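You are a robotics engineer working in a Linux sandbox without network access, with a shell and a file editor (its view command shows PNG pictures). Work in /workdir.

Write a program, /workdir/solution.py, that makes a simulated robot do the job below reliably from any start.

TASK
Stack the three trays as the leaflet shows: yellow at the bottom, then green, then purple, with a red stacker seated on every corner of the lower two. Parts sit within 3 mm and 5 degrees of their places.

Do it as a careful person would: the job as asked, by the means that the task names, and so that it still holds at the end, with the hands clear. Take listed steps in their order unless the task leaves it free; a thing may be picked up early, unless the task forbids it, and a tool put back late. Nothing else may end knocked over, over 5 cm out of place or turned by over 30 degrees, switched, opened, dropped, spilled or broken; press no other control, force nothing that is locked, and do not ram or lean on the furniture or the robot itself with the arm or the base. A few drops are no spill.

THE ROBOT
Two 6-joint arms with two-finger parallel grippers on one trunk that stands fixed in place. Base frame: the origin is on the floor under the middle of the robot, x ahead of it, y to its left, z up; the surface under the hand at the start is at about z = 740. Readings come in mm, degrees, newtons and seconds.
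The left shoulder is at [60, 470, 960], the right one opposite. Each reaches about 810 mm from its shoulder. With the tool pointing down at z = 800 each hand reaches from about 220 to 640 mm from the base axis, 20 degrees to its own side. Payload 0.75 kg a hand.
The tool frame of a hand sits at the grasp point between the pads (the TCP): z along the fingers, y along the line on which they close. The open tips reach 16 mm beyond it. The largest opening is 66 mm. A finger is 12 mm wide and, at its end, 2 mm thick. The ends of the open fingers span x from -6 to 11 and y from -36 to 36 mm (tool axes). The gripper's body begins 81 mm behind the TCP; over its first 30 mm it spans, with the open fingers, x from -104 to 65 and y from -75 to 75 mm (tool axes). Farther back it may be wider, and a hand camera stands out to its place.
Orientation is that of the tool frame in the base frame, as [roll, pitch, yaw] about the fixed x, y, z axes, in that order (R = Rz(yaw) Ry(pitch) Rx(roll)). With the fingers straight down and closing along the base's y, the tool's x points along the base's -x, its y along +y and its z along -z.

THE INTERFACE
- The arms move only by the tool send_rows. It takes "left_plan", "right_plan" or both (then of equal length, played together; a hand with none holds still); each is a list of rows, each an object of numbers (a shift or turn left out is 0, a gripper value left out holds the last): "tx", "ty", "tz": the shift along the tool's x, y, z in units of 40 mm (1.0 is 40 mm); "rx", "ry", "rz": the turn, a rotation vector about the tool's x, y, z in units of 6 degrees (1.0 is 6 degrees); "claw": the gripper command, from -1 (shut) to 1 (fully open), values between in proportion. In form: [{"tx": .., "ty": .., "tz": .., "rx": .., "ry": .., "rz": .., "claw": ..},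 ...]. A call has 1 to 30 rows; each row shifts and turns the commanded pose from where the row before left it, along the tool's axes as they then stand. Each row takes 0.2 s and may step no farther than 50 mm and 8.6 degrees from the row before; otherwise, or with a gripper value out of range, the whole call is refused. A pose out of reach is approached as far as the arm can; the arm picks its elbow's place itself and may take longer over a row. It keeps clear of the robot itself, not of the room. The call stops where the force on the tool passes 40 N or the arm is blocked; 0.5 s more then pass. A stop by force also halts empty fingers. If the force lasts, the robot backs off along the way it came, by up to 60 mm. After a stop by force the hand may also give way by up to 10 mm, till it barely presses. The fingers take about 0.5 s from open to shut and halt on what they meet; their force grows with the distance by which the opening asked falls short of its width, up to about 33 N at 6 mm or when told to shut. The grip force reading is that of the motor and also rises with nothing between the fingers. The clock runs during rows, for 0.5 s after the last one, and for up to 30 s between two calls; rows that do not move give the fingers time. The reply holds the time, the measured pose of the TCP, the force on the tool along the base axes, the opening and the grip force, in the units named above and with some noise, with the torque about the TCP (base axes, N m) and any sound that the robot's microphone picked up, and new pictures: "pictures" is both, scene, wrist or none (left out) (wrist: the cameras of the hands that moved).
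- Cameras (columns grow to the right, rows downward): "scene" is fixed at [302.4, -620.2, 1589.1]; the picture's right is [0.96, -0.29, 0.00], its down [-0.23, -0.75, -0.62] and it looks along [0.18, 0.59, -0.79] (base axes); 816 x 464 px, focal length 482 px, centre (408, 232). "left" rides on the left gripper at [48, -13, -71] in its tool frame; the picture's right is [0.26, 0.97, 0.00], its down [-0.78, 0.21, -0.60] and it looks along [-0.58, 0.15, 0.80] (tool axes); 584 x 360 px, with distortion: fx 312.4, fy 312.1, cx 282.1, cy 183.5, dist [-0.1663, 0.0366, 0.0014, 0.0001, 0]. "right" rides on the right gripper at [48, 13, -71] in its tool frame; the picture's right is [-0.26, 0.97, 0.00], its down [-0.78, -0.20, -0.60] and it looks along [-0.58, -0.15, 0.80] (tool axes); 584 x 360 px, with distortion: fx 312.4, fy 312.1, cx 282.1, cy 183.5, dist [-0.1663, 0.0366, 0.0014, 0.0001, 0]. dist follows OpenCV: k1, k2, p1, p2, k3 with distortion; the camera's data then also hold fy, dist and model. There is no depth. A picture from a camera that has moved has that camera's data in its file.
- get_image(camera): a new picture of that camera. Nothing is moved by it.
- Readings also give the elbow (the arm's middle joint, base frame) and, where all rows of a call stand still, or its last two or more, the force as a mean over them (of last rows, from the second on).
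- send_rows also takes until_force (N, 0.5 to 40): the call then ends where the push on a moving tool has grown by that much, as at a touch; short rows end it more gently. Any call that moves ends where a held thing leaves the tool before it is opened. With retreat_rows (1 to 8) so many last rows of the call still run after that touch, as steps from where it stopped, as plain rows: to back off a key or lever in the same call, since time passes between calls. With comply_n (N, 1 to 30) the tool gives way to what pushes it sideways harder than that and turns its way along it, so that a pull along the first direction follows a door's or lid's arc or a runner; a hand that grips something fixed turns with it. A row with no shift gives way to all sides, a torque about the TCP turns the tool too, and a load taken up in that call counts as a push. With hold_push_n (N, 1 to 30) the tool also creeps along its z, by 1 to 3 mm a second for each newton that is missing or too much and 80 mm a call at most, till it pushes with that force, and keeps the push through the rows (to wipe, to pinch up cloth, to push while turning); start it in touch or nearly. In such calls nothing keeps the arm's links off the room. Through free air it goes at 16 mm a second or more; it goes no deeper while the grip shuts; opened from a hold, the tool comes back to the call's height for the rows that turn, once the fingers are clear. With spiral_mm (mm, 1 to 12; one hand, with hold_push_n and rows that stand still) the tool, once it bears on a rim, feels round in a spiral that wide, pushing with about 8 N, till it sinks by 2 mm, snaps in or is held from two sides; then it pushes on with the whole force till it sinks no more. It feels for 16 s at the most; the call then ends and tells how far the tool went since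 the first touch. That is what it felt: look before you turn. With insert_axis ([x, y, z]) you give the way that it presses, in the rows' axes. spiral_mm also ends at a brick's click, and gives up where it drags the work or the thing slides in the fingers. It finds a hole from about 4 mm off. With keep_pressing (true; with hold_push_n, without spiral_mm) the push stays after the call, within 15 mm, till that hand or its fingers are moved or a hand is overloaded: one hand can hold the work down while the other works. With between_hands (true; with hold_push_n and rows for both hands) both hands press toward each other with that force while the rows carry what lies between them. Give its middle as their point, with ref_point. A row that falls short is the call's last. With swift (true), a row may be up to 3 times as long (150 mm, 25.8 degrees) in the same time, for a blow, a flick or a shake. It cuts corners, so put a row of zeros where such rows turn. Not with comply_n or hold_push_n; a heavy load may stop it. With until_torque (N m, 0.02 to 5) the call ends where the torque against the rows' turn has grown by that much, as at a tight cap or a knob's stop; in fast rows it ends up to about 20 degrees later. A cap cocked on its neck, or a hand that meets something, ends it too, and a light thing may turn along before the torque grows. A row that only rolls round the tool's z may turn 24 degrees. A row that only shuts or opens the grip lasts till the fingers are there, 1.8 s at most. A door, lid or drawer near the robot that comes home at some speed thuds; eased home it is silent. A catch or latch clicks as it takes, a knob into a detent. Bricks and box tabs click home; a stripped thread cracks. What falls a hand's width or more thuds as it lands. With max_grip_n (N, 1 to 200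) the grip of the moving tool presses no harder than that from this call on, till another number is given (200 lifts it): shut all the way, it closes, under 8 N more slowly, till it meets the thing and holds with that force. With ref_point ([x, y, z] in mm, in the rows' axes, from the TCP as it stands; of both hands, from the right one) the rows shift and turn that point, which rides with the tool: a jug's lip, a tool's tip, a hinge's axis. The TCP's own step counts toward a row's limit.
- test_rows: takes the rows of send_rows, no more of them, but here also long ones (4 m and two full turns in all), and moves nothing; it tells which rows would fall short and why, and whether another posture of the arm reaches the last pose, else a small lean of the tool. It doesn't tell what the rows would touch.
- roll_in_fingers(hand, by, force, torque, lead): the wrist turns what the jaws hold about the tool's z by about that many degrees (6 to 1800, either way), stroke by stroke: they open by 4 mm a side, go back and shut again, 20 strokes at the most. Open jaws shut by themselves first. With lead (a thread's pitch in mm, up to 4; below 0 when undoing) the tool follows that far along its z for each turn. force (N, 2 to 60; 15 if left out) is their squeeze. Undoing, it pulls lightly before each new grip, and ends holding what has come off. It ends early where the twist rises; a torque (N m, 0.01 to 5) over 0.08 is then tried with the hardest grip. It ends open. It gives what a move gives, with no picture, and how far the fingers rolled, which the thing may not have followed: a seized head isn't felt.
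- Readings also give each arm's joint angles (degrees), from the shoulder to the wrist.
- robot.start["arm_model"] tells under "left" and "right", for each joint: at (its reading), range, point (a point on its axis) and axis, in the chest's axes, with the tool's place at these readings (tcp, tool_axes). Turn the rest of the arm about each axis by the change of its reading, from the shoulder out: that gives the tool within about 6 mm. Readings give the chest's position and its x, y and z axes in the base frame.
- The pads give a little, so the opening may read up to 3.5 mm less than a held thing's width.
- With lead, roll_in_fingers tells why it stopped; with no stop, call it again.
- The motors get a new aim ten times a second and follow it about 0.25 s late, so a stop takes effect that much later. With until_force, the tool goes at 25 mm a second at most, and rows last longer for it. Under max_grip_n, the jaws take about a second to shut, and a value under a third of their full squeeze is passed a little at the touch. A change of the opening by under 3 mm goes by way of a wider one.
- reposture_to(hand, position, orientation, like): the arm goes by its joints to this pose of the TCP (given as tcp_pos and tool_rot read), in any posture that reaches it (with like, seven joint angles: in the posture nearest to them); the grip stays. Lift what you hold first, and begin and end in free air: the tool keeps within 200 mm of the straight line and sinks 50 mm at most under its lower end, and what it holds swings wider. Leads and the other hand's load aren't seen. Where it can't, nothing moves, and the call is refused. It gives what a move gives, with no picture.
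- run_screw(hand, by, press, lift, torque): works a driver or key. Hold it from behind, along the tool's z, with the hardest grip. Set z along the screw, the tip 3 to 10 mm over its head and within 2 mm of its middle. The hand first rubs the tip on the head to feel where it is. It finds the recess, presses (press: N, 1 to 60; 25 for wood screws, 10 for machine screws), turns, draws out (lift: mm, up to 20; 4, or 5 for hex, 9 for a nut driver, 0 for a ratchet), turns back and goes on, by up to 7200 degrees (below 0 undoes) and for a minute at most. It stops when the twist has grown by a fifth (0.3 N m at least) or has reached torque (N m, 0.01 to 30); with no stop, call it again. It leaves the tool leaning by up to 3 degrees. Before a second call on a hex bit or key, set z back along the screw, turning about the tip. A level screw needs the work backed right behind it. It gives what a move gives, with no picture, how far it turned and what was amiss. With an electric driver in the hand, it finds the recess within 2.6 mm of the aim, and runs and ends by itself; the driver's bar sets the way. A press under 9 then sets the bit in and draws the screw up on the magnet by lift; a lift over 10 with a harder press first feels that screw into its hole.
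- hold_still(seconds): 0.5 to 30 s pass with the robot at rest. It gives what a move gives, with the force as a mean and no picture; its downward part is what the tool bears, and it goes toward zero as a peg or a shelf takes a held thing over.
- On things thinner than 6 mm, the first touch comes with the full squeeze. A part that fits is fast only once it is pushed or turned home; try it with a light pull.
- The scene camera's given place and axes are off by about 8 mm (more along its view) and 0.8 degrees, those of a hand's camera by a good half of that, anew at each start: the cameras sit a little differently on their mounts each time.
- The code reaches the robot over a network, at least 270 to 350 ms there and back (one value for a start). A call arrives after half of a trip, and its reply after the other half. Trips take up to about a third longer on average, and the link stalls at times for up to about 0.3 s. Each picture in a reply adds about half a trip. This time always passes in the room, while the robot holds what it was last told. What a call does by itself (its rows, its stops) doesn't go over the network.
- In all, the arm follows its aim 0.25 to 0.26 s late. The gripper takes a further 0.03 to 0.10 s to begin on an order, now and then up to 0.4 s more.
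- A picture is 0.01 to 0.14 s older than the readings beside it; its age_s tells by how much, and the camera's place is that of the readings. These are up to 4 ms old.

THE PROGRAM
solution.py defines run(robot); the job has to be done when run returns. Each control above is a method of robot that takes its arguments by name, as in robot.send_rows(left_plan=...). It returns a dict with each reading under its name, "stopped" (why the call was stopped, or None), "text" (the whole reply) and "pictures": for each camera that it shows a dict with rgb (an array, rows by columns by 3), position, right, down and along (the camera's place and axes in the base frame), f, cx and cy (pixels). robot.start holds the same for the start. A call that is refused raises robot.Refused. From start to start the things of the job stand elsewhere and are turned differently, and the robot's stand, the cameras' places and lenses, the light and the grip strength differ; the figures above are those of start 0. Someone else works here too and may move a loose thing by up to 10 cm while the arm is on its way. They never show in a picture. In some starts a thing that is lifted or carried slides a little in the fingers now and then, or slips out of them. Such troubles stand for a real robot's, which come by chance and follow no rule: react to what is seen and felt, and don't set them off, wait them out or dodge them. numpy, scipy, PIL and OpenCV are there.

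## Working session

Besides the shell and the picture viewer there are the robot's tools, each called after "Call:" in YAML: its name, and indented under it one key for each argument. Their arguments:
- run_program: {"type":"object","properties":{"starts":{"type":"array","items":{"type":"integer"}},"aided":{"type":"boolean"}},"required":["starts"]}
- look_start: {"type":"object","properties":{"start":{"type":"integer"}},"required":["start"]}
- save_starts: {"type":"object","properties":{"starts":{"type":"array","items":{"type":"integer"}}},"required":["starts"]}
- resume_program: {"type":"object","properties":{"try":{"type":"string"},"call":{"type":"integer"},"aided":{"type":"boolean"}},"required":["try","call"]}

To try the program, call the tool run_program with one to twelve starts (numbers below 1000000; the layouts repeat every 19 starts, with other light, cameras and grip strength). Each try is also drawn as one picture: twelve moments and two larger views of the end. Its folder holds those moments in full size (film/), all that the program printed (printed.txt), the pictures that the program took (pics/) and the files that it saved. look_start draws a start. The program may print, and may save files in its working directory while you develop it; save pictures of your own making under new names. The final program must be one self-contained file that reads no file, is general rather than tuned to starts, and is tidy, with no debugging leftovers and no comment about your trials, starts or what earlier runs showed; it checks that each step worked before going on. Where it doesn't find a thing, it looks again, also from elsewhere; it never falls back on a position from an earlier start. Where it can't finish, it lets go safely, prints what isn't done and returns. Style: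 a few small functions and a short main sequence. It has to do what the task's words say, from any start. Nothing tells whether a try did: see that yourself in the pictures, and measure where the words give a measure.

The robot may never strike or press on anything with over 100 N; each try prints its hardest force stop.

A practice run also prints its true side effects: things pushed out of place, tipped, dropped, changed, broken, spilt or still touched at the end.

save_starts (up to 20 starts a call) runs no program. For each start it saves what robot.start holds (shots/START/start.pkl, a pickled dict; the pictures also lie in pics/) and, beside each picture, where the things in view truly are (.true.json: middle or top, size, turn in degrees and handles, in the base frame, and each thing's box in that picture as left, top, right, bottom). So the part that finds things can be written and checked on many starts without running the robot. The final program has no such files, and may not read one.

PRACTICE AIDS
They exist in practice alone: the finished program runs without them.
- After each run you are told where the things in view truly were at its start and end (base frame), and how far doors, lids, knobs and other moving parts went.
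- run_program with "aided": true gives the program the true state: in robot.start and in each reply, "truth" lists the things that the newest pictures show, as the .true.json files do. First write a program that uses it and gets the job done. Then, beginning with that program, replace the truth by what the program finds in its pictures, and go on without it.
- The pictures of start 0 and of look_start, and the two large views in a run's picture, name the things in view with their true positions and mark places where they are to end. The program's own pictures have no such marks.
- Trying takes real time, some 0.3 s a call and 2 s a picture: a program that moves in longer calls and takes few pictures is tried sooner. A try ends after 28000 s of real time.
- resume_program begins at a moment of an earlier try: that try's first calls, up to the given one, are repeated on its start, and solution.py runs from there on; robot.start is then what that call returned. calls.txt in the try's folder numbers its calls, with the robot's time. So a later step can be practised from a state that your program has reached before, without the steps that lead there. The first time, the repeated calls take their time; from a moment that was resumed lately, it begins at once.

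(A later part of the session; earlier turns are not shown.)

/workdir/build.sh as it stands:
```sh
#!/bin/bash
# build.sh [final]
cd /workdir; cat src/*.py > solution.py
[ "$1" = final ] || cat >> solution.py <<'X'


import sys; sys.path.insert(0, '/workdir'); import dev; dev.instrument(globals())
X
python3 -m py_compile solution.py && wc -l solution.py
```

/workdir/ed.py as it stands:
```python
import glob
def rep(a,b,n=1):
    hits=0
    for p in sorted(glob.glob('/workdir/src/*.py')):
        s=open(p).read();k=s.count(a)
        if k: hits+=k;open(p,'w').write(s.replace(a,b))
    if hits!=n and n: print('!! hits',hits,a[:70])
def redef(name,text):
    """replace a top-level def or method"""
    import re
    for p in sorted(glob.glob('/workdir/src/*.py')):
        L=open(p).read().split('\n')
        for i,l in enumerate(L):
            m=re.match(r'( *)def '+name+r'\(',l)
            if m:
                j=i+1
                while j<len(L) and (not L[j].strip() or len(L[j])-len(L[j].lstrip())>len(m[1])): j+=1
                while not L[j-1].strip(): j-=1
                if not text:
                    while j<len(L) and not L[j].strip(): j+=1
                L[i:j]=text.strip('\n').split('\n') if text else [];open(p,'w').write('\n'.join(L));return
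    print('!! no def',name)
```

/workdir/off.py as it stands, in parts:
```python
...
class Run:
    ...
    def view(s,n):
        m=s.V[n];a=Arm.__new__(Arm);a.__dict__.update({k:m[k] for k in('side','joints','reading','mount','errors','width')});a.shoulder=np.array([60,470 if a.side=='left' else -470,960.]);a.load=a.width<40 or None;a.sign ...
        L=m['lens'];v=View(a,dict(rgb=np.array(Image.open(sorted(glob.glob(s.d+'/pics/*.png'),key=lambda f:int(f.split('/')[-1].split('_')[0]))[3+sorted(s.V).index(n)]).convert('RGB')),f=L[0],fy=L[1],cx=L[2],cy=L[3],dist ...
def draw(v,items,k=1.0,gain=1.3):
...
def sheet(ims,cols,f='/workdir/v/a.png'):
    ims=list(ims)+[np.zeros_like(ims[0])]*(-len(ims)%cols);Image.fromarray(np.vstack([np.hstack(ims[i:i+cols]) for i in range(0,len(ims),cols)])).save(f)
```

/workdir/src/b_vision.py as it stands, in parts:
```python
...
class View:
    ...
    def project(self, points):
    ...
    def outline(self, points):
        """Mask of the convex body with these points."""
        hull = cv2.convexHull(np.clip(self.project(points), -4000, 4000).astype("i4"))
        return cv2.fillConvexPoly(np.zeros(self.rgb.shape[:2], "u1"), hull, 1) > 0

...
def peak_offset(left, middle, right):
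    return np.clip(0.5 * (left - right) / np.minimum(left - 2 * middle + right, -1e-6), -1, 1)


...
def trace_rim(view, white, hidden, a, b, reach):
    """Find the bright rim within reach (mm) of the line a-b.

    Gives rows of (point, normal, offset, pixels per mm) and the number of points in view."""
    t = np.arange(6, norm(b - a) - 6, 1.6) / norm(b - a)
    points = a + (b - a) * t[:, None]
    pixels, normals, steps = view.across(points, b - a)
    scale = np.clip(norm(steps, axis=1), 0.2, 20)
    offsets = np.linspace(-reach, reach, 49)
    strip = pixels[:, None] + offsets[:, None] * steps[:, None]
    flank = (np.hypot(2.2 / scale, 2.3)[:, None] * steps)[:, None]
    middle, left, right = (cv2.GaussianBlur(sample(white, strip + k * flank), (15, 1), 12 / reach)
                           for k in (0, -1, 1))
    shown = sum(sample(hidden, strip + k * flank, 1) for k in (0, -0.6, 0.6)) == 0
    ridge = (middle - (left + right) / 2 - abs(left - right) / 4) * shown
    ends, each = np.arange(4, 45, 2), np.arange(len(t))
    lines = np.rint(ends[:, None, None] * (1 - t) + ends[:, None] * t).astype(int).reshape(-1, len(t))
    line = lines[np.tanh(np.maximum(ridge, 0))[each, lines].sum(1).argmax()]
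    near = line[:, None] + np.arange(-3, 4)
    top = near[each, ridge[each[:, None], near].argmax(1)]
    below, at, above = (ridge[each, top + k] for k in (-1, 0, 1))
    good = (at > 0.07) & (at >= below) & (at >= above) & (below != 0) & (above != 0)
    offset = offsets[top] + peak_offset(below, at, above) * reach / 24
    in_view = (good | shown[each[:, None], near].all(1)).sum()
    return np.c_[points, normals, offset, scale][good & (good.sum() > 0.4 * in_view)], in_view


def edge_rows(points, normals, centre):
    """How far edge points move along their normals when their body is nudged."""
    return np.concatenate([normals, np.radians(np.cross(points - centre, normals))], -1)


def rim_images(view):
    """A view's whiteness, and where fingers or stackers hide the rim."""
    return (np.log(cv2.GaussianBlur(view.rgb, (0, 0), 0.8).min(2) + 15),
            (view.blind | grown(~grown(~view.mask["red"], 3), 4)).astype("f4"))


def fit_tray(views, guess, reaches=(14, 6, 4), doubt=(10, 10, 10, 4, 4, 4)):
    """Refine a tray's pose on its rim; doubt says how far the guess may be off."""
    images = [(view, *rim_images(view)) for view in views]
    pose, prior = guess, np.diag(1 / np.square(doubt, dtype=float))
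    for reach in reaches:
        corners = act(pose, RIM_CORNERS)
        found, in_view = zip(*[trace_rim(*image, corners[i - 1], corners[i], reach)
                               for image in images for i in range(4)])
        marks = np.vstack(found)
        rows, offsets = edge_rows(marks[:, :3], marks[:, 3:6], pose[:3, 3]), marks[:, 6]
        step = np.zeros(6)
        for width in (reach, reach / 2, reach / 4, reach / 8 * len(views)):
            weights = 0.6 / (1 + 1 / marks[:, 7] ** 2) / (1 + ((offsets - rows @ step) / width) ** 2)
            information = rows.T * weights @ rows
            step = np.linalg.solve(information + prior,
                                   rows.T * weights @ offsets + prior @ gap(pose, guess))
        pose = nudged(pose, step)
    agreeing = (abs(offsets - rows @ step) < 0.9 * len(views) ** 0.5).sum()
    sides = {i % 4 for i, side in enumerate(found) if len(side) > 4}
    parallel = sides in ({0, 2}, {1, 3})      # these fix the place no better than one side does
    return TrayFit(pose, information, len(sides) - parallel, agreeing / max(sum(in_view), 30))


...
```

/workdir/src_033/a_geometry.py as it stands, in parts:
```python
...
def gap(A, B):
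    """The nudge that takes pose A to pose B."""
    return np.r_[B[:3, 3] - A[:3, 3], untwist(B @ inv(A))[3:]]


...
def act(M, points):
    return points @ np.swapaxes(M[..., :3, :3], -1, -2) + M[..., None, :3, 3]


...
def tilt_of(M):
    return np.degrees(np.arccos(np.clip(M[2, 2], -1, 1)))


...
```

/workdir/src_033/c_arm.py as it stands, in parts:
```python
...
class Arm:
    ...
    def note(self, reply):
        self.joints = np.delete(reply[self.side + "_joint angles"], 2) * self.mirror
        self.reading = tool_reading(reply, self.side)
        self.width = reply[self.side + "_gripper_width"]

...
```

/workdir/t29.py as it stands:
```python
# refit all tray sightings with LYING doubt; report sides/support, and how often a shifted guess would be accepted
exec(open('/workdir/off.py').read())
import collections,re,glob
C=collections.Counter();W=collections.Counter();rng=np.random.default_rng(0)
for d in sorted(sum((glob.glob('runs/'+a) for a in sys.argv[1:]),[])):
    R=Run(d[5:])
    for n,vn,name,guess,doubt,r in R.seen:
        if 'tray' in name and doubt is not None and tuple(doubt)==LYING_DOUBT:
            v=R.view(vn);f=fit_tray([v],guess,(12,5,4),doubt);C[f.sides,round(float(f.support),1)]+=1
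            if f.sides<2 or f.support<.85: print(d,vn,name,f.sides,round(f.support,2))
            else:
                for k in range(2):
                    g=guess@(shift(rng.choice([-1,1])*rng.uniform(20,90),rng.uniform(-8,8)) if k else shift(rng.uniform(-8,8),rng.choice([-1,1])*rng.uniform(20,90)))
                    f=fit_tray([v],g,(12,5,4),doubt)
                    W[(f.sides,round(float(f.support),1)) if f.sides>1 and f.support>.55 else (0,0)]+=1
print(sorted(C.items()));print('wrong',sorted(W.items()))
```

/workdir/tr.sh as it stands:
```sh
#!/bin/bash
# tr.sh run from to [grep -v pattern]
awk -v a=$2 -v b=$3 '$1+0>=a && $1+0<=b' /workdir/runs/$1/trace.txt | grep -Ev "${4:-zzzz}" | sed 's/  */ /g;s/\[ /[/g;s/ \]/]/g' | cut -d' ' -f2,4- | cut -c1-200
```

```bash
cd /workdir && cat > t30.py <<'E'
exec(open('/workdir/off.py').read())
tr0=trace_rim;log=[]
def trace_rim(*a):
    r=tr0(*a);log.append((len(r[0]),int(r[1])));return r
ims=[]
for d,n in [('024_start34',439),('024_start44',298),('024_start53',323),('029_start162',284),('029_start162',317),('033_start220',264),('033_start224',116)]:
    R=Run(d);s=[s for s in R.seen if s[1]==n and 'tray' in s[2]][0];log.clear();v=R.view(n)
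    f=fit_tray([v],s[3],(12,5,4),s[4]);print(d,n,log[:4],log[-4:],gap(s[3],f.pose),f.sides)
    im=draw(v,[('tray',f.pose)],1);im[rim_images(v)[1]>0]//=2;ims.append(cv2.resize(im,None,fx=.8,fy=.8))
sheet(ims[:6],3)
E
python3 t30.py
```

```text
024_start34 439 [(0, 0), (66, 66), (13, 13), (115, 115)] [(0, 0), (67, 67), (0, 19), (115, 115)] [-0.6   0.13 -0.38  0.16 -0.1   0.06] 1
024_start44 298 [(0, 2), (115, 115), (10, 10), (83, 93)] [(0, 0), (116, 116), (0, 16), (82, 94)] [-1.85 -0.1   0.13 -0.11  0.03  0.55] 1
024_start53 323 [(30, 30), (13, 27), (0, 0), (94, 95)] [(0, 36), (0, 0), (0, 0), (86, 93)] [-4.   -0.06 -0.02  0.    0.01 -0.71] 1
029_start162 284 [(0, 0), (52, 52), (14, 14), (107, 107)] [(0, 0), (52, 52), (0, 25), (107, 107)] [-1.19  0.14 -0.61  0.1  -0.18  0.01] 1
029_start162 317 [(21, 21), (86, 86), (0, 3), (119, 119)] [(0, 21), (85, 87), (0, 1), (117, 118)] [-0.22  0.1   0.23 -0.17  0.06 -0.28] 1
033_start220 264 [(4, 5), (40, 40), (0, 0), (115, 115)] [(0, 11), (40, 47), (0, 0), (121, 121)] [ 0.9   0.01  0.1  -0.03  0.01  0.51] 1
033_start224 116 [(0, 0), (72, 72), (0, 51), (25, 25)] [(0, 0), (72, 72), (0, 49), (33, 33)] [ 2.43  1.2  -0.74  0.37 -0.28  0.77] 1
```

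View /workdir/v/a.png

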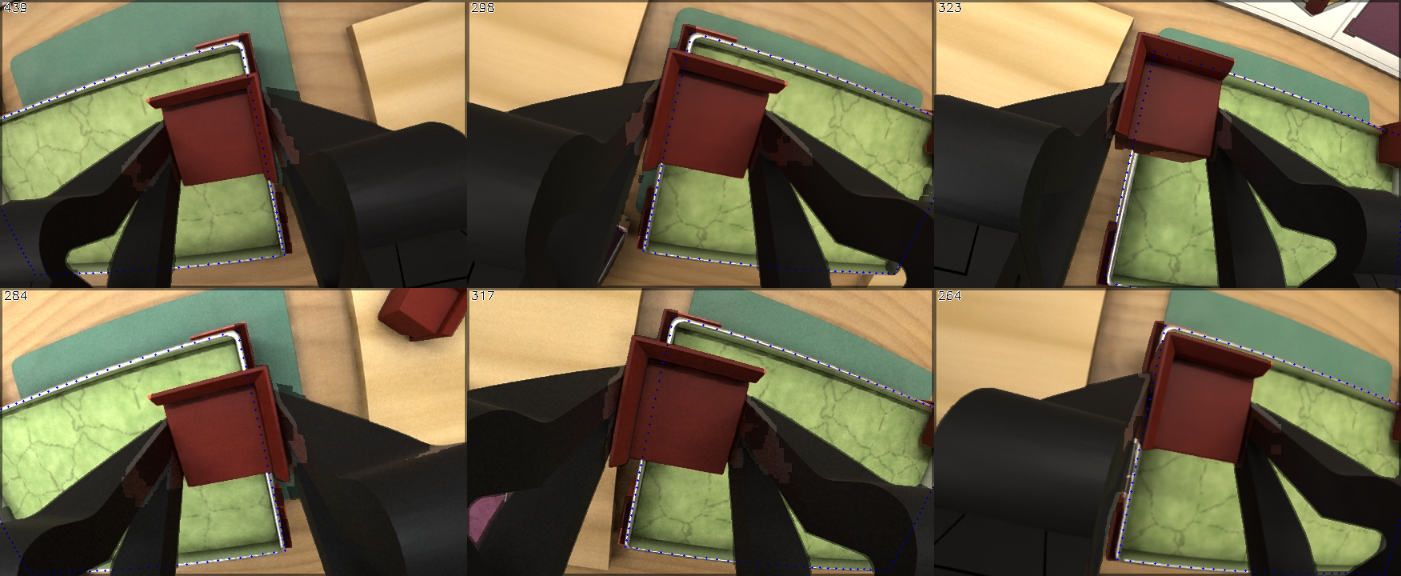

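```bash
cd /workdir && cat > t31.py <<'E'
exec(open('/workdir/off.py').read())
import inspect,re
src=open('/workdir/src/b_vision.py').read();src=src[src.index('def trace_rim'):src.index('def edge_rows')].replace("    in_view = (good","    log.append((ridge,line,good,middle,offset))\n    in_view = (good")
exec(src);log=[];rows=[]
for d,n,k in [('024_start53',323,0),('029_start162',284,2),('029_start162',317,0)]:
    R=Run(d);s=[s for s in R.seen if s[1]==n and 'tray' in s[2]][0];log.clear();v=R.view(n)
    f=fit_tray([v],s[3],(12,5,4),s[4]);row=[]
    for ridge,line,good,mid,off in log[k::4]:
        im=np.dstack([np.clip(128+ridge*150,0,255)]*3);im[np.arange(len(line)),line]=np.where(good[:,None],[0,255,0],[255,0,0])
        row+=[np.dstack([np.clip((mid-3)*100,0,255)]*3),im];print(good.sum(),off[good].mean() if good.any() else 0)
    rows.append(np.hstack(row))
Image.fromarray(cv2.resize(np.vstack(rows).astype('u1'),None,fx=4,fy=3,interpolation=0)).save('v/a.png')
E
python3 t31.py
```

```text
30 -1.9680625065617885
19 -0.20087188189816546
14 0.11333423728744162
14 -1.3776328431974565
17 -0.023282158973754498
2 -0.09583155686656664
21 0.1084258824550835
0 0
0 0
```

View /workdir/v/a.png

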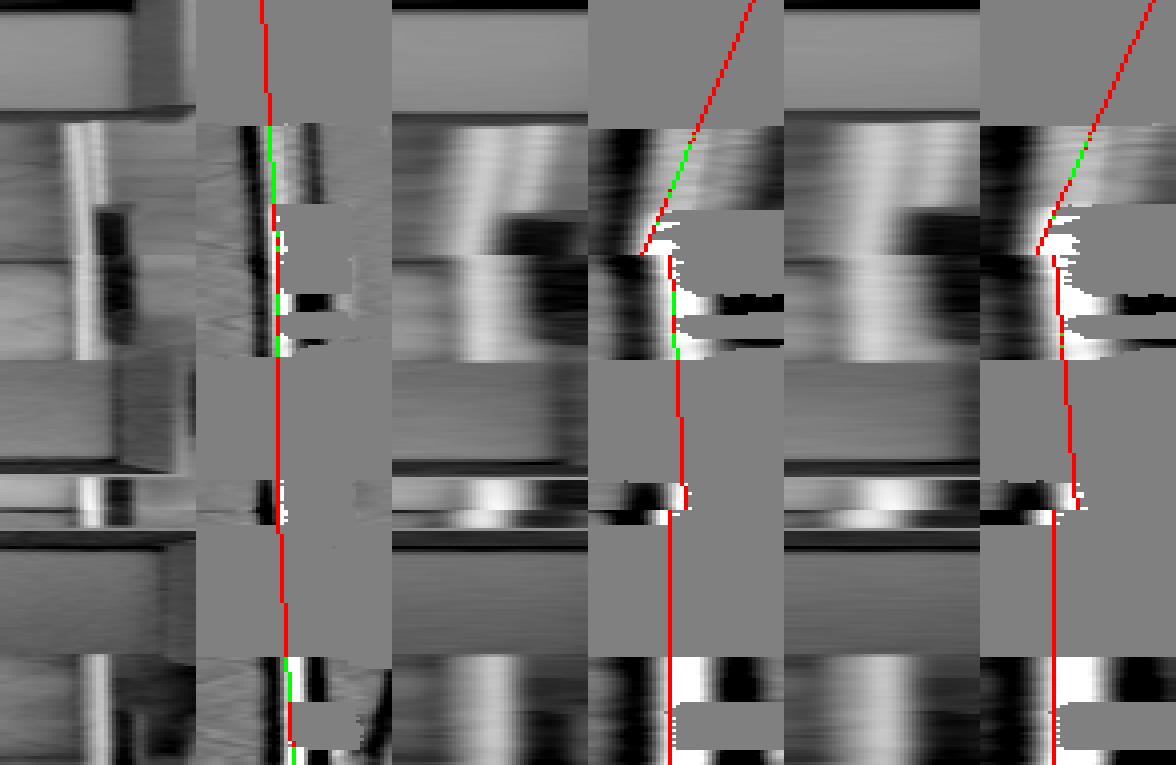

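```bash
cd /workdir && cat > e6.py <<'E'
from ed import *
rep("if len(side) > 4}","if len(side) > 6}")
rep('''    ends, each = np.arange(4, 45, 2), np.arange(len(t))
''','''    beside = cv2.dilate(np.where(shown, ridge, 9).astype("f4"), np.ones((1, 3), "u1"))
    peaks = np.tanh(ridge) * ((ridge > 0.07) & (ridge >= beside))
    ends, each = np.arange(4, 45, 2), np.arange(len(t))
''')
rep('''    line = lines[np.tanh(np.maximum(ridge, 0))[each, lines].sum(1).argmax()]
''','''    line = lines[cv2.GaussianBlur(peaks, (9, 1), 1.5)[each, lines].sum(1).argmax()]
''')
rep('''    top = near[each, ridge[each[:, None], near].argmax(1)]
    below, at, above = (ridge[each, top + k] for k in (-1, 0, 1))
    good = (at > 0.07) & (at >= below) & (at >= above) & (below != 0) & (above != 0)
    offset = offsets[top] + peak_offset(below, at, above) * reach / 24
''','''    top = near[each, ridge[each[:, None], near].argmax(1)]
    good = peaks[each, top] > 0
    offset = offsets[top] + peak_offset(*(ridge[each, top + k] for k in (-1, 0, 1))) * reach / 24
''')
E
python3 e6.py; cat > t32.py <<'E'
# refit all tray sightings with the present code against the 033 code
exec(open('/workdir/off.py').read())
import collections
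O={};exec(''.join(open(f).read() for f in sorted(glob.glob('/workdir/src_033/*.py'))),O)
D=collections.defaultdict(list)
for d in sorted(sum((glob.glob('runs/'+a) for a in sys.argv[1:]),[])):
    R=Run(d[5:])
    for n,vn,name,guess,doubt,r in R.seen:
        if 'tray' in name and r is not None:
            v=R.view(vn);a,b=(F([v],guess,(min(doubt[0],8)+4,5,4),doubt) for F in(O['fit_tray'],fit_tray));g=gap(a.pose,b.pose)
            D[tuple(doubt)].append([norm(g[:3]),norm(g[3:]),a.support,b.support,a.sides,b.sides])
            if norm(g[:3])>1.2 or b.support<min(a.support-.1,.8) or b.sides<min(a.sides,2): print(d,vn,doubt,g,a.sides,b.sides,round(a.support,2),round(b.support,2))
for k,v in D.items(): print(k,len(v),np.mean(v,0),np.min(v,0)[2:])
E
python3 t32.py '029*' '033*' '024*'; python3 t29.py '029*' '033*' '024*' '022*'
```

```text
runs/024_start25 229 (0.5, 0.5, 0.2, 0.1, 0.1, 0.15) [ 0.  0.  0.  0.  0. -0.] 2 1 0.83 0.83
runs/024_start35 302 (0.5, 0.5, 0.2, 0.1, 0.1, 0.15) [0. 0. 0. 0. 0. 0.] 2 1 0.95 0.93
runs/024_start53 323 (8, 8, 0.7, 0.4, 0.4, 8) [ 0.03 -2.26  0.    0.04  0.    0.04] 1 2 0.67 0.76
runs/029_start112 212 (0.5, 0.5, 0.2, 0.1, 0.1, 0.15) [ 0.  0.  0. -0.  0. -0.] 2 1 0.78 0.8
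runs/029_start112 222 (0.5, 0.5, 0.2, 0.1, 0.1, 0.15) [ 0.  0.  0. -0.  0.  0.] 2 1 0.82 0.89
runs/029_start117 214 (8, 8, 8, 5, 5, 5) [ 0.86  1.5  -2.34  0.15  0.36  0.05] 3 2 0.68 0.53
runs/029_start136 235 (0.5, 0.5, 0.2, 0.1, 0.1, 0.15) [ 0.  0.  0.  0. -0. -0.] 2 1 0.93 0.93
runs/029_start140 382 (0.5, 0.5, 0.2, 0.1, 0.1, 0.15) [0. 0. 0. 0. 0. 0.] 2 2 0.91 0.79
runs/029_start162 284 (8, 8, 0.7, 0.4, 0.4, 8) [-0.    1.29 -0.   -0.    0.   -0.01] 2 3 0.86 1.0
runs/029_start176 129 (0.5, 0.5, 0.2, 0.1, 0.1, 0.15) [ 0.    0.01  0.    0.   -0.    0.  ] 2 1 0.87 0.89
runs/029_start176 211 (8, 8, 8, 5, 5, 5) [ 0.05 -1.23 -1.37 -1.48 -1.37 -0.49] 3 4 0.62 0.7
runs/029_start33 236 (0.5, 0.5, 0.2, 0.1, 0.1, 0.15) [-0.   -0.03 -0.    0.   -0.    0.  ] 2 1 0.98 1.0
runs/029_start33 252 (0.5, 0.5, 0.2, 0.1, 0.1, 0.15) [-0.  0. -0.  0. -0. -0.] 2 1 0.99 0.96
runs/029_start33 265 (0.5, 0.5, 0.2, 0.1, 0.1, 0.15) [ 0.  0.  0.  0.  0. -0.] 2 1 1.0 0.99
runs/029_start38 268 (0.5, 0.5, 0.2, 0.1, 0.1, 0.15) [ 0.  0.  0. -0.  0.  0.] 2 1 0.98 1.0
runs/029_start54 234 (0.5, 0.5, 0.2, 0.1, 0.1, 0.15) [-0. -0.  0. -0.  0. -0.] 2 1 0.93 1.0
runs/033_start213 347 (0.5, 0.5, 0.2, 0.1, 0.1, 0.15) [ 0.  0.  0. -0.  0. -0.] 2 1 0.73 0.73
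runs/033_start220 231 (8, 8, 0.7, 0.4, 0.4, 8) [-0.01 -1.67  0.14  0.12 -0.01 -0.01] 2 3 0.88 1.0
runs/033_start220 264 (8, 8, 0.7, 0.4, 0.4, 8) [-0.02  0.88  0.04 -0.01  0.   -0.01] 2 1 0.9 1.0
runs/033_start220 377 (8, 8, 8, 5, 5, 5) [-1.25 -2.61  3.42 -0.81 -0.42 -0.28] 4 3 0.84 0.73
runs/033_start222 125 (0.5, 0.5, 0.2, 0.1, 0.1, 0.15) [-0.   -0.01 -0.   -0.    0.   -0.  ] 2 1 0.96 0.97
runs/033_start222 212 (8, 8, 8, 5, 5, 5) [ 0.08 -1.35 -1.7  -2.02 -1.21 -0.55] 3 4 0.66 0.7
runs/033_start222 384 (8, 8, 8, 5, 5, 5) [-0.19 -1.28 -1.27 -1.69 -1.51 -0.55] 3 4 0.66 0.67
runs/033_start223 624 (0.5, 0.5, 0.2, 0.1, 0.1, 0.15) [ 0.  0.  0. -0. -0.  0.] 2 1 1.0 1.0
runs/033_start224 102 (0.5, 0.5, 0.2, 0.1, 0.1, 0.15) [ 0.  0.  0. -0.  0. -0.] 2 1 1.0 0.99
runs/033_start224 116 (8, 8, 0.7, 0.4, 0.4, 8) [ 0.  0.  0. -0.  0.  0.] 2 1 0.68 0.69
runs/033_start224 118 (0.5, 0.5, 0.2, 0.1, 0.1, 0.15) [ 0.  0.  0.  0.  0. -0.] 2 1 0.86 0.86
runs/033_start224 132 (8, 8, 0.7, 0.4, 0.4, 8) [ 0.  0.  0. -0. -0. -0.] 2 1 0.63 0.63
runs/033_start224 134 (0.5, 0.5, 0.2, 0.1, 0.1, 0.15) [ 0.  0.  0.  0. -0.  0.] 2 1 0.91 0.84
runs/033_start224 144 (8, 8, 0.7, 0.4, 0.4, 8) [ 0.  0.  0.  0. -0.  0.] 2 1 0.69 0.69
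runs/033_start224 146 (0.5, 0.5, 0.2, 0.1, 0.1, 0.15) [ 0.  0.  0. -0. -0. -0.] 2 1 0.91 0.91
runs/033_start225 433 (8, 8, 8, 5, 5, 5) [-0.35 -0.75  0.84 -0.19 -0.05 -0.03] 4 3 0.81 0.65
(8, 8, 0.7, 0.4, 0.4, 8) 290 [0.03 0.01 0.97 0.98 2.68 2.71] [0.63 0.63 1.   1.  ]
(10, 10, 6, 3, 3, 5) 26 [0. 0. 1. 1. 4. 4.] [0.99 0.99 4.   4.  ]
(0.5, 0.5, 0.2, 0.1, 0.1, 0.15) 196 [0.   0.   0.93 0.95 2.06 1.98] [0.32 0.32 1.   1.  ]
(3, 3, 0.7, 0.4, 0.4, 2) 184 [0.02 0.01 0.99 0.99 2.77 2.82] [0.75 0.83 1.   1.  ]
(8, 8, 4, 2, 2, 4) 109 [0.03 0.07 0.98 0.98 3.99 3.99] [0.91 0.93 3.   3.  ]
(8, 8, 8, 5, 5, 5) 98 [0.21 0.12 0.81 0.8  3.83 3.86] [0.62 0.53 3.   2.  ]
(8, 8, 8, 4, 4, 4) 45 [0.03 0.05 0.99 0.98 4.   4.  ] [0.95 0.91 4.   4.  ]
runs/022_start35 319 green tray 1 0.42
runs/022_start35 526 green tray 3 0.8
runs/022_start35 528 green tray 3 0.84
runs/024_start53 323 green tray 2 0.76
runs/033_start220 264 green tray 1 1.0
runs/033_start223 120 yellow tray 2 0.82
runs/033_start223 227 yellow tray 2 0.8
runs/033_start224 116 yellow tray 1 0.69
runs/033_start224 132 yellow tray 1 0.63
runs/033_start224 144 yellow tray 1 0.69
runs/033_start224 480 green tray 2 0.78
[((1, 0.4), 1), ((1, 0.6), 1), ((1, 0.7), 2), ((1, 1.0), 1), ((2, 0.8), 4), ((2, 0.9), 15), ((2, 1.0), 98), ((3, 0.8), 2), ((3, 0.9), 14), ((3, 1.0), 266), ((4, 1.0), 15)]
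wrong [((0, 0), 767), ((2, 0.6), 8), ((2, 0.7), 5), ((2, 0.8), 8), ((2, 0.9), 4), ((3, 0.6), 4), ((3, 0.7), 8), ((3, 0.8), 7), ((3, 0.9), 2), ((3, 1.0), 2), ((4, 1.0), 1)]
```

```bash
cd /workdir; cat > t33.py <<'E'
exec(open('/workdir/off.py').read())
tr0=trace_rim;log=[]
def trace_rim(*a):
    r=tr0(*a);log.append(r);return r
ims=[]
for d,n in [('029_start117',214),('029_start176',211),('033_start220',377),('033_start222',212)]:
    R=Run(d);s=[s for s in R.seen if s[1]==n and 'tray' in s[2]][0];log.clear();v=R.view(n)
    f=fit_tray([v],s[3],(12,5,4),s[4]);print(d,n,[(len(a),int(b)) for a,b in log[-4:]],gap(s[5],f.pose),f.support)
    im=draw(v,[('tray',f.pose)],2,1.1)
    for m,_ in log[-4:]:
        for u in v.project(m[:,:3]+m[:,3:6]*m[:,6:7]): cv2.circle(im,tuple(np.rint(u*2+.5).astype(int).tolist()),1,(255,0,0),-1)
    ims.append(im[90:540,240:940])
sheet(ims,2)
E
python3 t33.py; for x in "029_start117 214" "029_start176 211" "033_start220 377" "033_start222 212"; do set -- $x; ./tr.sh $1 $2 $(($2+2)) | grep "seen"; done
```

```text
029_start117 214 [(0, 85), (0, 111), (83, 85), (140, 141)] [-0.4  -1.5   1.18 -0.68  0.15 -0.16] 0.5284360189573459
029_start176 211 [(42, 85), (75, 141), (55, 72), (141, 141)] [-0.04 -0.95 -1.61 -1.35 -1.5  -0.48] 0.7015945330296127
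033_start220 377 [(85, 85), (0, 114), (85, 85), (141, 141)] [-1.26 -2.66  3.5  -0.81 -0.37 -0.24] 0.731764705882353
033_start222 212 [(37, 78), (77, 141), (79, 85), (137, 138)] [ 0.14 -1.19 -1.86 -1.97 -1.08 -0.56] 0.6968325791855203
214 seen green tray [485.7 21.6 854.4] y86.3 t1.7 [-0.6 0.7 -2. 0.7 1.3 -0.1] sides 4 sup 0.90 | err [3.5 6.8 -0.6] y-94.0 t2
216 seen green tray [487.8 21.4 823.3] y86.6 t0.5 [0. 0.2 -1.4 0.5 0.8 0.1] sides 4 sup 0.92 | err [3.7 7.4 0.3] y-94.0 t0
211 seen green tray [477.1 12.9 826.4] y93.7 t0.4 [0.5 -0.4 -0.4 0.1 0.4 0.1] sides 4 sup 0.86 | err [12. -2.1 0.4] y-86.0 t0
377 seen purple tray [538.5 -12.8 861.6] y91.0 t6.7 [0.2 0.9 -9.3 0.6 7. 0.3] sides 4 sup 0.99 | err [0.4 1.2 -0.4] y-89.0 t6
212 seen green tray [485.6 51. 826.3] y90.9 t0.3 [0.1 0.6 -0.8 0.2 0.8 0.1] sides 4 sup 0.90 | err [-4.5 2. 0.3] y-90.0 t1
```

View /workdir/v/a.png

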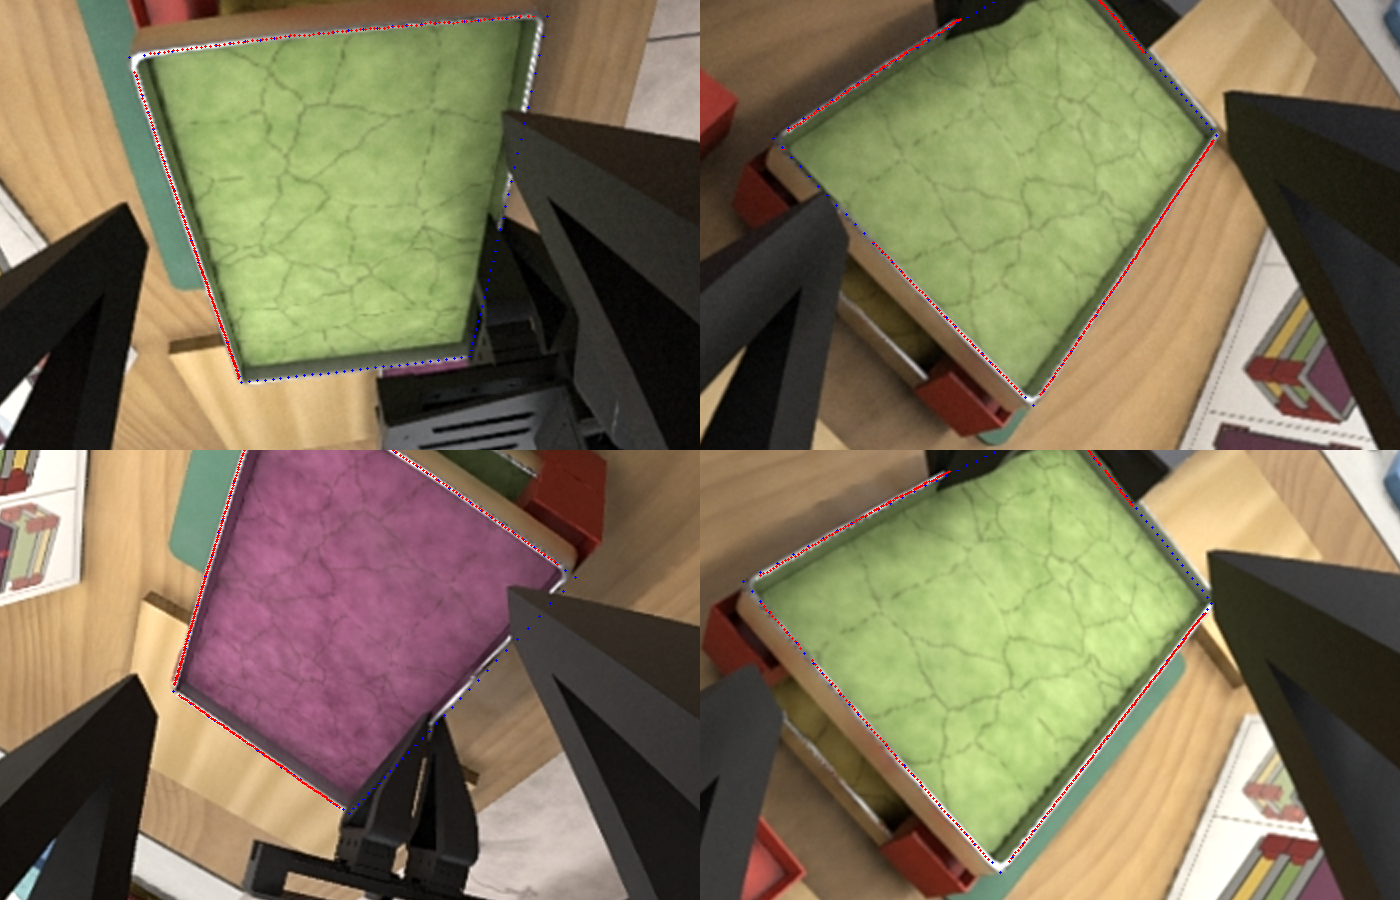

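```bash
cd /workdir && cat >> off.py <<'E'
def masked(R,n):
    v=R.view(n);side='left' if v.arm.side=='right' else 'right';a=R.view(max(k for k in R.V if k<n and R.V[k]['side']==side)).arm;a.note(R.reply[n])
    v.blind|=v.outline(act(a.pose,np.array([*product((-35, 40), (-6, 6), [16]), *product((-35, 40), (-45, 45), [-70])])));return v
E
cat > t34.py <<'E'
exec(open('/workdir/off.py').read())
O={};exec(''.join(open(f).read() for f in sorted(glob.glob('/workdir/src_033/*.py'))),O)
D=[]
for d in sorted(sum((glob.glob('runs/'+a) for a in sys.argv[1:]),[])):
    R=Run(d[5:])
    for n,vn,name,guess,doubt,r in R.seen:
        if 'tray' in name and r is not None and tuple(doubt)==(8,8,8,5,5,5):
            v=masked(R,vn);a,b=(F([v],guess,(12,5,4),doubt) for F in(O['fit_tray'],fit_tray));g=gap(a.pose,b.pose)
            T=[t for t in R.reply[vn]['truth'] if ('pea' if 'green' in name else 'berry') in t['name']]
            D.append([norm(g[:3]),norm(g[3:]),a.support,b.support,a.sides,b.sides]+[abs(tilt_of(f.pose)-T[0]['tilt']) for f in(a,b)])
            if norm(g[:3])>.7: print(d,vn,g,a.sides,b.sides,round(a.support,2),round(b.support,2),[round(tilt_of(f.pose),1) for f in(a,b)],T[0]['tilt'])
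print(len(D),np.mean(D,0),np.min(D,0),np.max(D,0))
E
python3 t34.py '029*' '033*' '024*'; head -30 t21.py
```

```text
runs/033_start222 212 [ 0.47 -0.67 -2.57 -1.85 -0.92 -0.57] 4 4 0.9 0.86 [np.float64(0.3), np.float64(2.1)] 1
98 [0.06 0.05 0.98 0.97 3.98 3.98 0.46 0.47] [0.   0.   0.73 0.76 3.   3.   0.02 0.  ] [2.7  2.14 1.   1.   4.   4.   3.69 3.63]
exec(open('/workdir/off.py').read())
ims=[]
for d in sorted(sum((glob.glob('runs/'+a) for a in sys.argv[1:]),[])):
    R=Run(d[5:]);n0=int(next(l for l in open(d+'/trace.txt') if 'calibrate' in l).split()[0]);vs=[R.view(n) for n in [n for n in sorted(R.V) if n<=n0][-12:]];o=[]
    for v in vs:
        f=find_tray(v,'yellow');o.append(f and f'{f.sides}:{100*f.support:.0f}')
        if not f:
            g,fl=best_rectangle(plan_map(v,'yellow',764),(232,142),770);f=fit_tray([v],g,(18,10,5,4));o[-1]=f'({fl:.2f} {f.sides}:{100*f.support:.0f})';ims.append(draw(v,[('tray',f.pose)],gain=1))
    S=[(v,'yellow',f) for v in vs for f in [find_tray(v,'yellow')] if f];A={v.arm.side:v.arm for v in vs}
    for v in vs: v.arm=A[v.arm.side]
    o.append(calibrate([A['left'],A['right']],S).max().round(1))
    for v in vs: v.camera=v.camera_with(v.arm.errors)
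    t=next(t for v in vs for t in R.reply[v.n]['truth'] if 'mat' in t['name']);m=find_mat(vs);m[:3,3]-=t['centre'];m=m@turn(2,-(t['yaw']%180));print(d[5:],*o,m is not None and (m[:2,3].round(),round(yaw_of(m))))
if ims: sheet(ims[:6],3)
```

```bash
cd /workdir && sed -i 's/cv2.GaussianBlur(peaks, (9, 1), 1.5)/cv2.GaussianBlur(peaks, (11, 1), 1 + 6 \/ reach)/' src/b_vision.py; python3 t34.py '029*' '033*' '024*'; python3 t32.py '029*' '033*' '024*' | grep -v "^runs.*\(0.15)\|5, 5, 5\)"; sed -i "s/(v,'yellow',f) for/(v,f) for/" t21.py; python3 t21.py '029*' '033*' '024*' | cut -c1-150
```

```text
runs/033_start222 212 [ 0.47 -0.67 -2.57 -1.85 -0.92 -0.57] 4 4 0.9 0.86 [np.float64(0.3), np.float64(2.1)] 1
98 [0.04 0.04 0.98 0.98 3.98 3.99 0.46 0.47] [0.   0.   0.73 0.85 3.   3.   0.02 0.02] [2.7  2.14 1.   1.   4.   4.   3.69 3.69]
runs/024_start53 323 (8, 8, 0.7, 0.4, 0.4, 8) [ 0.02 -2.38  0.    0.01  0.   -0.01] 1 2 0.67 0.78
runs/029_start162 284 (8, 8, 0.7, 0.4, 0.4, 8) [-0.    1.29 -0.   -0.    0.   -0.01] 2 3 0.86 1.0
runs/033_start220 231 (8, 8, 0.7, 0.4, 0.4, 8) [-0.01 -1.67  0.14  0.12 -0.01 -0.01] 2 3 0.88 1.0
runs/033_start220 264 (8, 8, 0.7, 0.4, 0.4, 8) [-0.02  0.88  0.04 -0.01  0.   -0.01] 2 1 0.9 1.0
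runs/033_start224 116 (8, 8, 0.7, 0.4, 0.4, 8) [ 0.  0.  0. -0.  0.  0.] 2 1 0.68 0.69
runs/033_start224 132 (8, 8, 0.7, 0.4, 0.4, 8) [ 0.  0.  0. -0. -0. -0.] 2 1 0.63 0.63
runs/033_start224 144 (8, 8, 0.7, 0.4, 0.4, 8) [ 0.  0.  0.  0. -0.  0.] 2 1 0.69 0.69
(8, 8, 0.7, 0.4, 0.4, 8) 290 [0.03 0.01 0.97 0.98 2.68 2.71] [0.63 0.63 1.   1.  ]
(10, 10, 6, 3, 3, 5) 26 [0. 0. 1. 1. 4. 4.] [0.99 0.99 4.   4.  ]
(0.5, 0.5, 0.2, 0.1, 0.1, 0.15) 196 [0.   0.   0.93 0.95 2.06 1.99] [0.32 0.32 1.   1.  ]
(3, 3, 0.7, 0.4, 0.4, 2) 184 [0.02 0.01 0.99 0.99 2.77 2.82] [0.75 0.85 1.   1.  ]
(8, 8, 4, 2, 2, 4) 109 [0.03 0.05 0.98 0.98 3.99 3.99] [0.91 0.94 3.   3.  ]
(8, 8, 8, 5, 5, 5) 98 [0.11 0.1  0.81 0.81 3.83 3.89] [0.62 0.65 3.   3.  ]
(8, 8, 8, 4, 4, 4) 45 [0.01 0.01 0.99 0.99 4.   4.  ] [0.95 0.95 4.   4.  ]
024_start25 4:100 4:95 4:94 4:99 4:100 4:100 4:98 4:94 4:99 3:97 4:99 4:87 1.6 (array([ 5., -3.]), 0)
024_start30 4:96 4:100 4:98 4:98 4:96 4:100 4:99 4:99 4:89 4:94 4:93 4:100 1.5 (array([-2., -1.]), 0)
024_start33 4:88 4:91 4:99 4:99 4:100 3:100 4:99 4:96 4:99 4:100 4:100 4:100 1.9 (array([1., 7.]), 0)
024_start34 4:90 4:82 4:94 4:92 4:100 3:100 4:100 4:100 4:99 4:100 4:100 3:100 1.8 (array([-8.,  2.]), -1)
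024_start35 4:98 4:87 4:98 4:100 4:100 3:100 4:94 4:96 4:100 4:100 4:99 3:100 2.5 (array([-2., -3.]), -1)
024_start38 4:96 4:99 4:99 4:99 4:100 4:100 4:100 4:93 4:100 3:96 4:98 4:100 1.8 (array([ 4., -4.]), 0)
024_start44 4:100 4:93 4:96 4:97 4:99 4:97 4:100 4:95 4:99 4:100 4:100 4:98 1.5 (array([ 5., -3.]), 0)
024_start49 4:98 4:98 4:97 4:97 4:98 4:100 4:99 4:99 4:99 4:97 4:98 4:100 1.4 (array([-2.,  3.]), 0)
024_start53 4:91 4:98 4:98 4:97 4:100 3:100 4:100 4:100 4:98 4:99 4:100 3:100 1.5 (array([-4., -2.]), 1)
024_start54 4:97 4:89 4:99 4:100 4:100 3:100 4:99 4:96 4:100 4:98 4:100 3:100 1.8 (array([-2., -3.]), -1)
029_start112 4:97 4:93 4:97 4:100 4:100 4:98 4:100 4:85 4:100 4:100 4:100 3:100 2.7 (array([0., 4.]), 0)
029_start114 4:96 4:94 4:100 4:100 4:100 4:99 4:100 4:100 4:100 3:97 4:100 4:95 1.6 (array([ 4., -5.]), 0)
029_start117 4:99 4:95 4:100 4:89 4:100 4:99 4:99 4:100 4:98 4:100 4:99 4:98 1.5 (array([3., 6.]), 1)
029_start136 4:99 4:95 4:99 4:95 4:93 4:99 4:100 4:100 4:98 4:100 4:100 4:100 1.5 (array([3., 6.]), 1)
029_start140 4:99 4:95 4:99 4:92 4:99 4:98 4:100 4:99 4:96 4:98 4:99 4:100 1.3 (array([-5.,  2.]), -2)
029_start162 4:97 3:99 4:96 4:100 4:100 3:100 4:100 4:100 4:100 4:100 4:100 3:100 1.7 (array([ -1., -10.]), 0)
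029_start176 4:84 (0.65 4:70) 4:87 4:96 4:100 4:97 4:100 3:100 3:100 4:99 4:100 4:100 1.4 (array([14., -3.]), -1)
029_start33 4:91 4:90 4:99 4:99 4:100 3:100 4:100 4:98 4:99 4:100 4:100 4:100 1.7 (array([1., 7.]), 0)
029_start38 4:97 4:92 4:99 4:100 4:100 4:100 4:100 4:100 4:99 3:100 4:100 4:93 2.0 (array([ 4., -4.]), 0)
029_start54 4:98 4:87 4:98 4:100 4:100 3:100 4:99 4:97 4:100 4:98 4:100 3:100 1.7 (array([-2., -3.]), -1)
033_start213 4:93 4:87 4:92 4:90 4:89 3:83 4:100 4:99 4:97 4:99 4:99 4:96 1.7 (array([ 0., -6.]), 1)
033_start220 4:97 4:94 4:91 4:92 4:98 4:93 4:96 4:95 4:97 4:98 4:95 4:99 1.5 (array([-2., -1.]), 0)
033_start222 4:99 4:94 4:97 4:100 4:99 4:98 4:100 4:98 4:100 4:100 4:98 4:94 1.5 (array([-5.,  1.]), 1)
033_start223 4:90 3:97 4:98 4:99 4:100 3:100 4:99 4:98 4:100 4:99 4:100 3:96 1.7 (array([1., 3.]), 0)
033_start224 4:95 4:90 4:96 4:92 4:100 3:100 4:98 4:99 4:96 4:98 4:100 3:100 1.5 (array([-4.,  2.]), 1)
033_start225 4:100 4:94 4:99 4:100 4:100 3:100 4:99 4:99 4:100 4:99 4:100 3:100 1.9 (array([-2.,  1.]), -1)
```

```bash
cd /workdir && ./build.sh final; cp -r src src_034; cp solution.py final_034.py; echo '{}' > weak.json
```

```text
1570 solution.py
```

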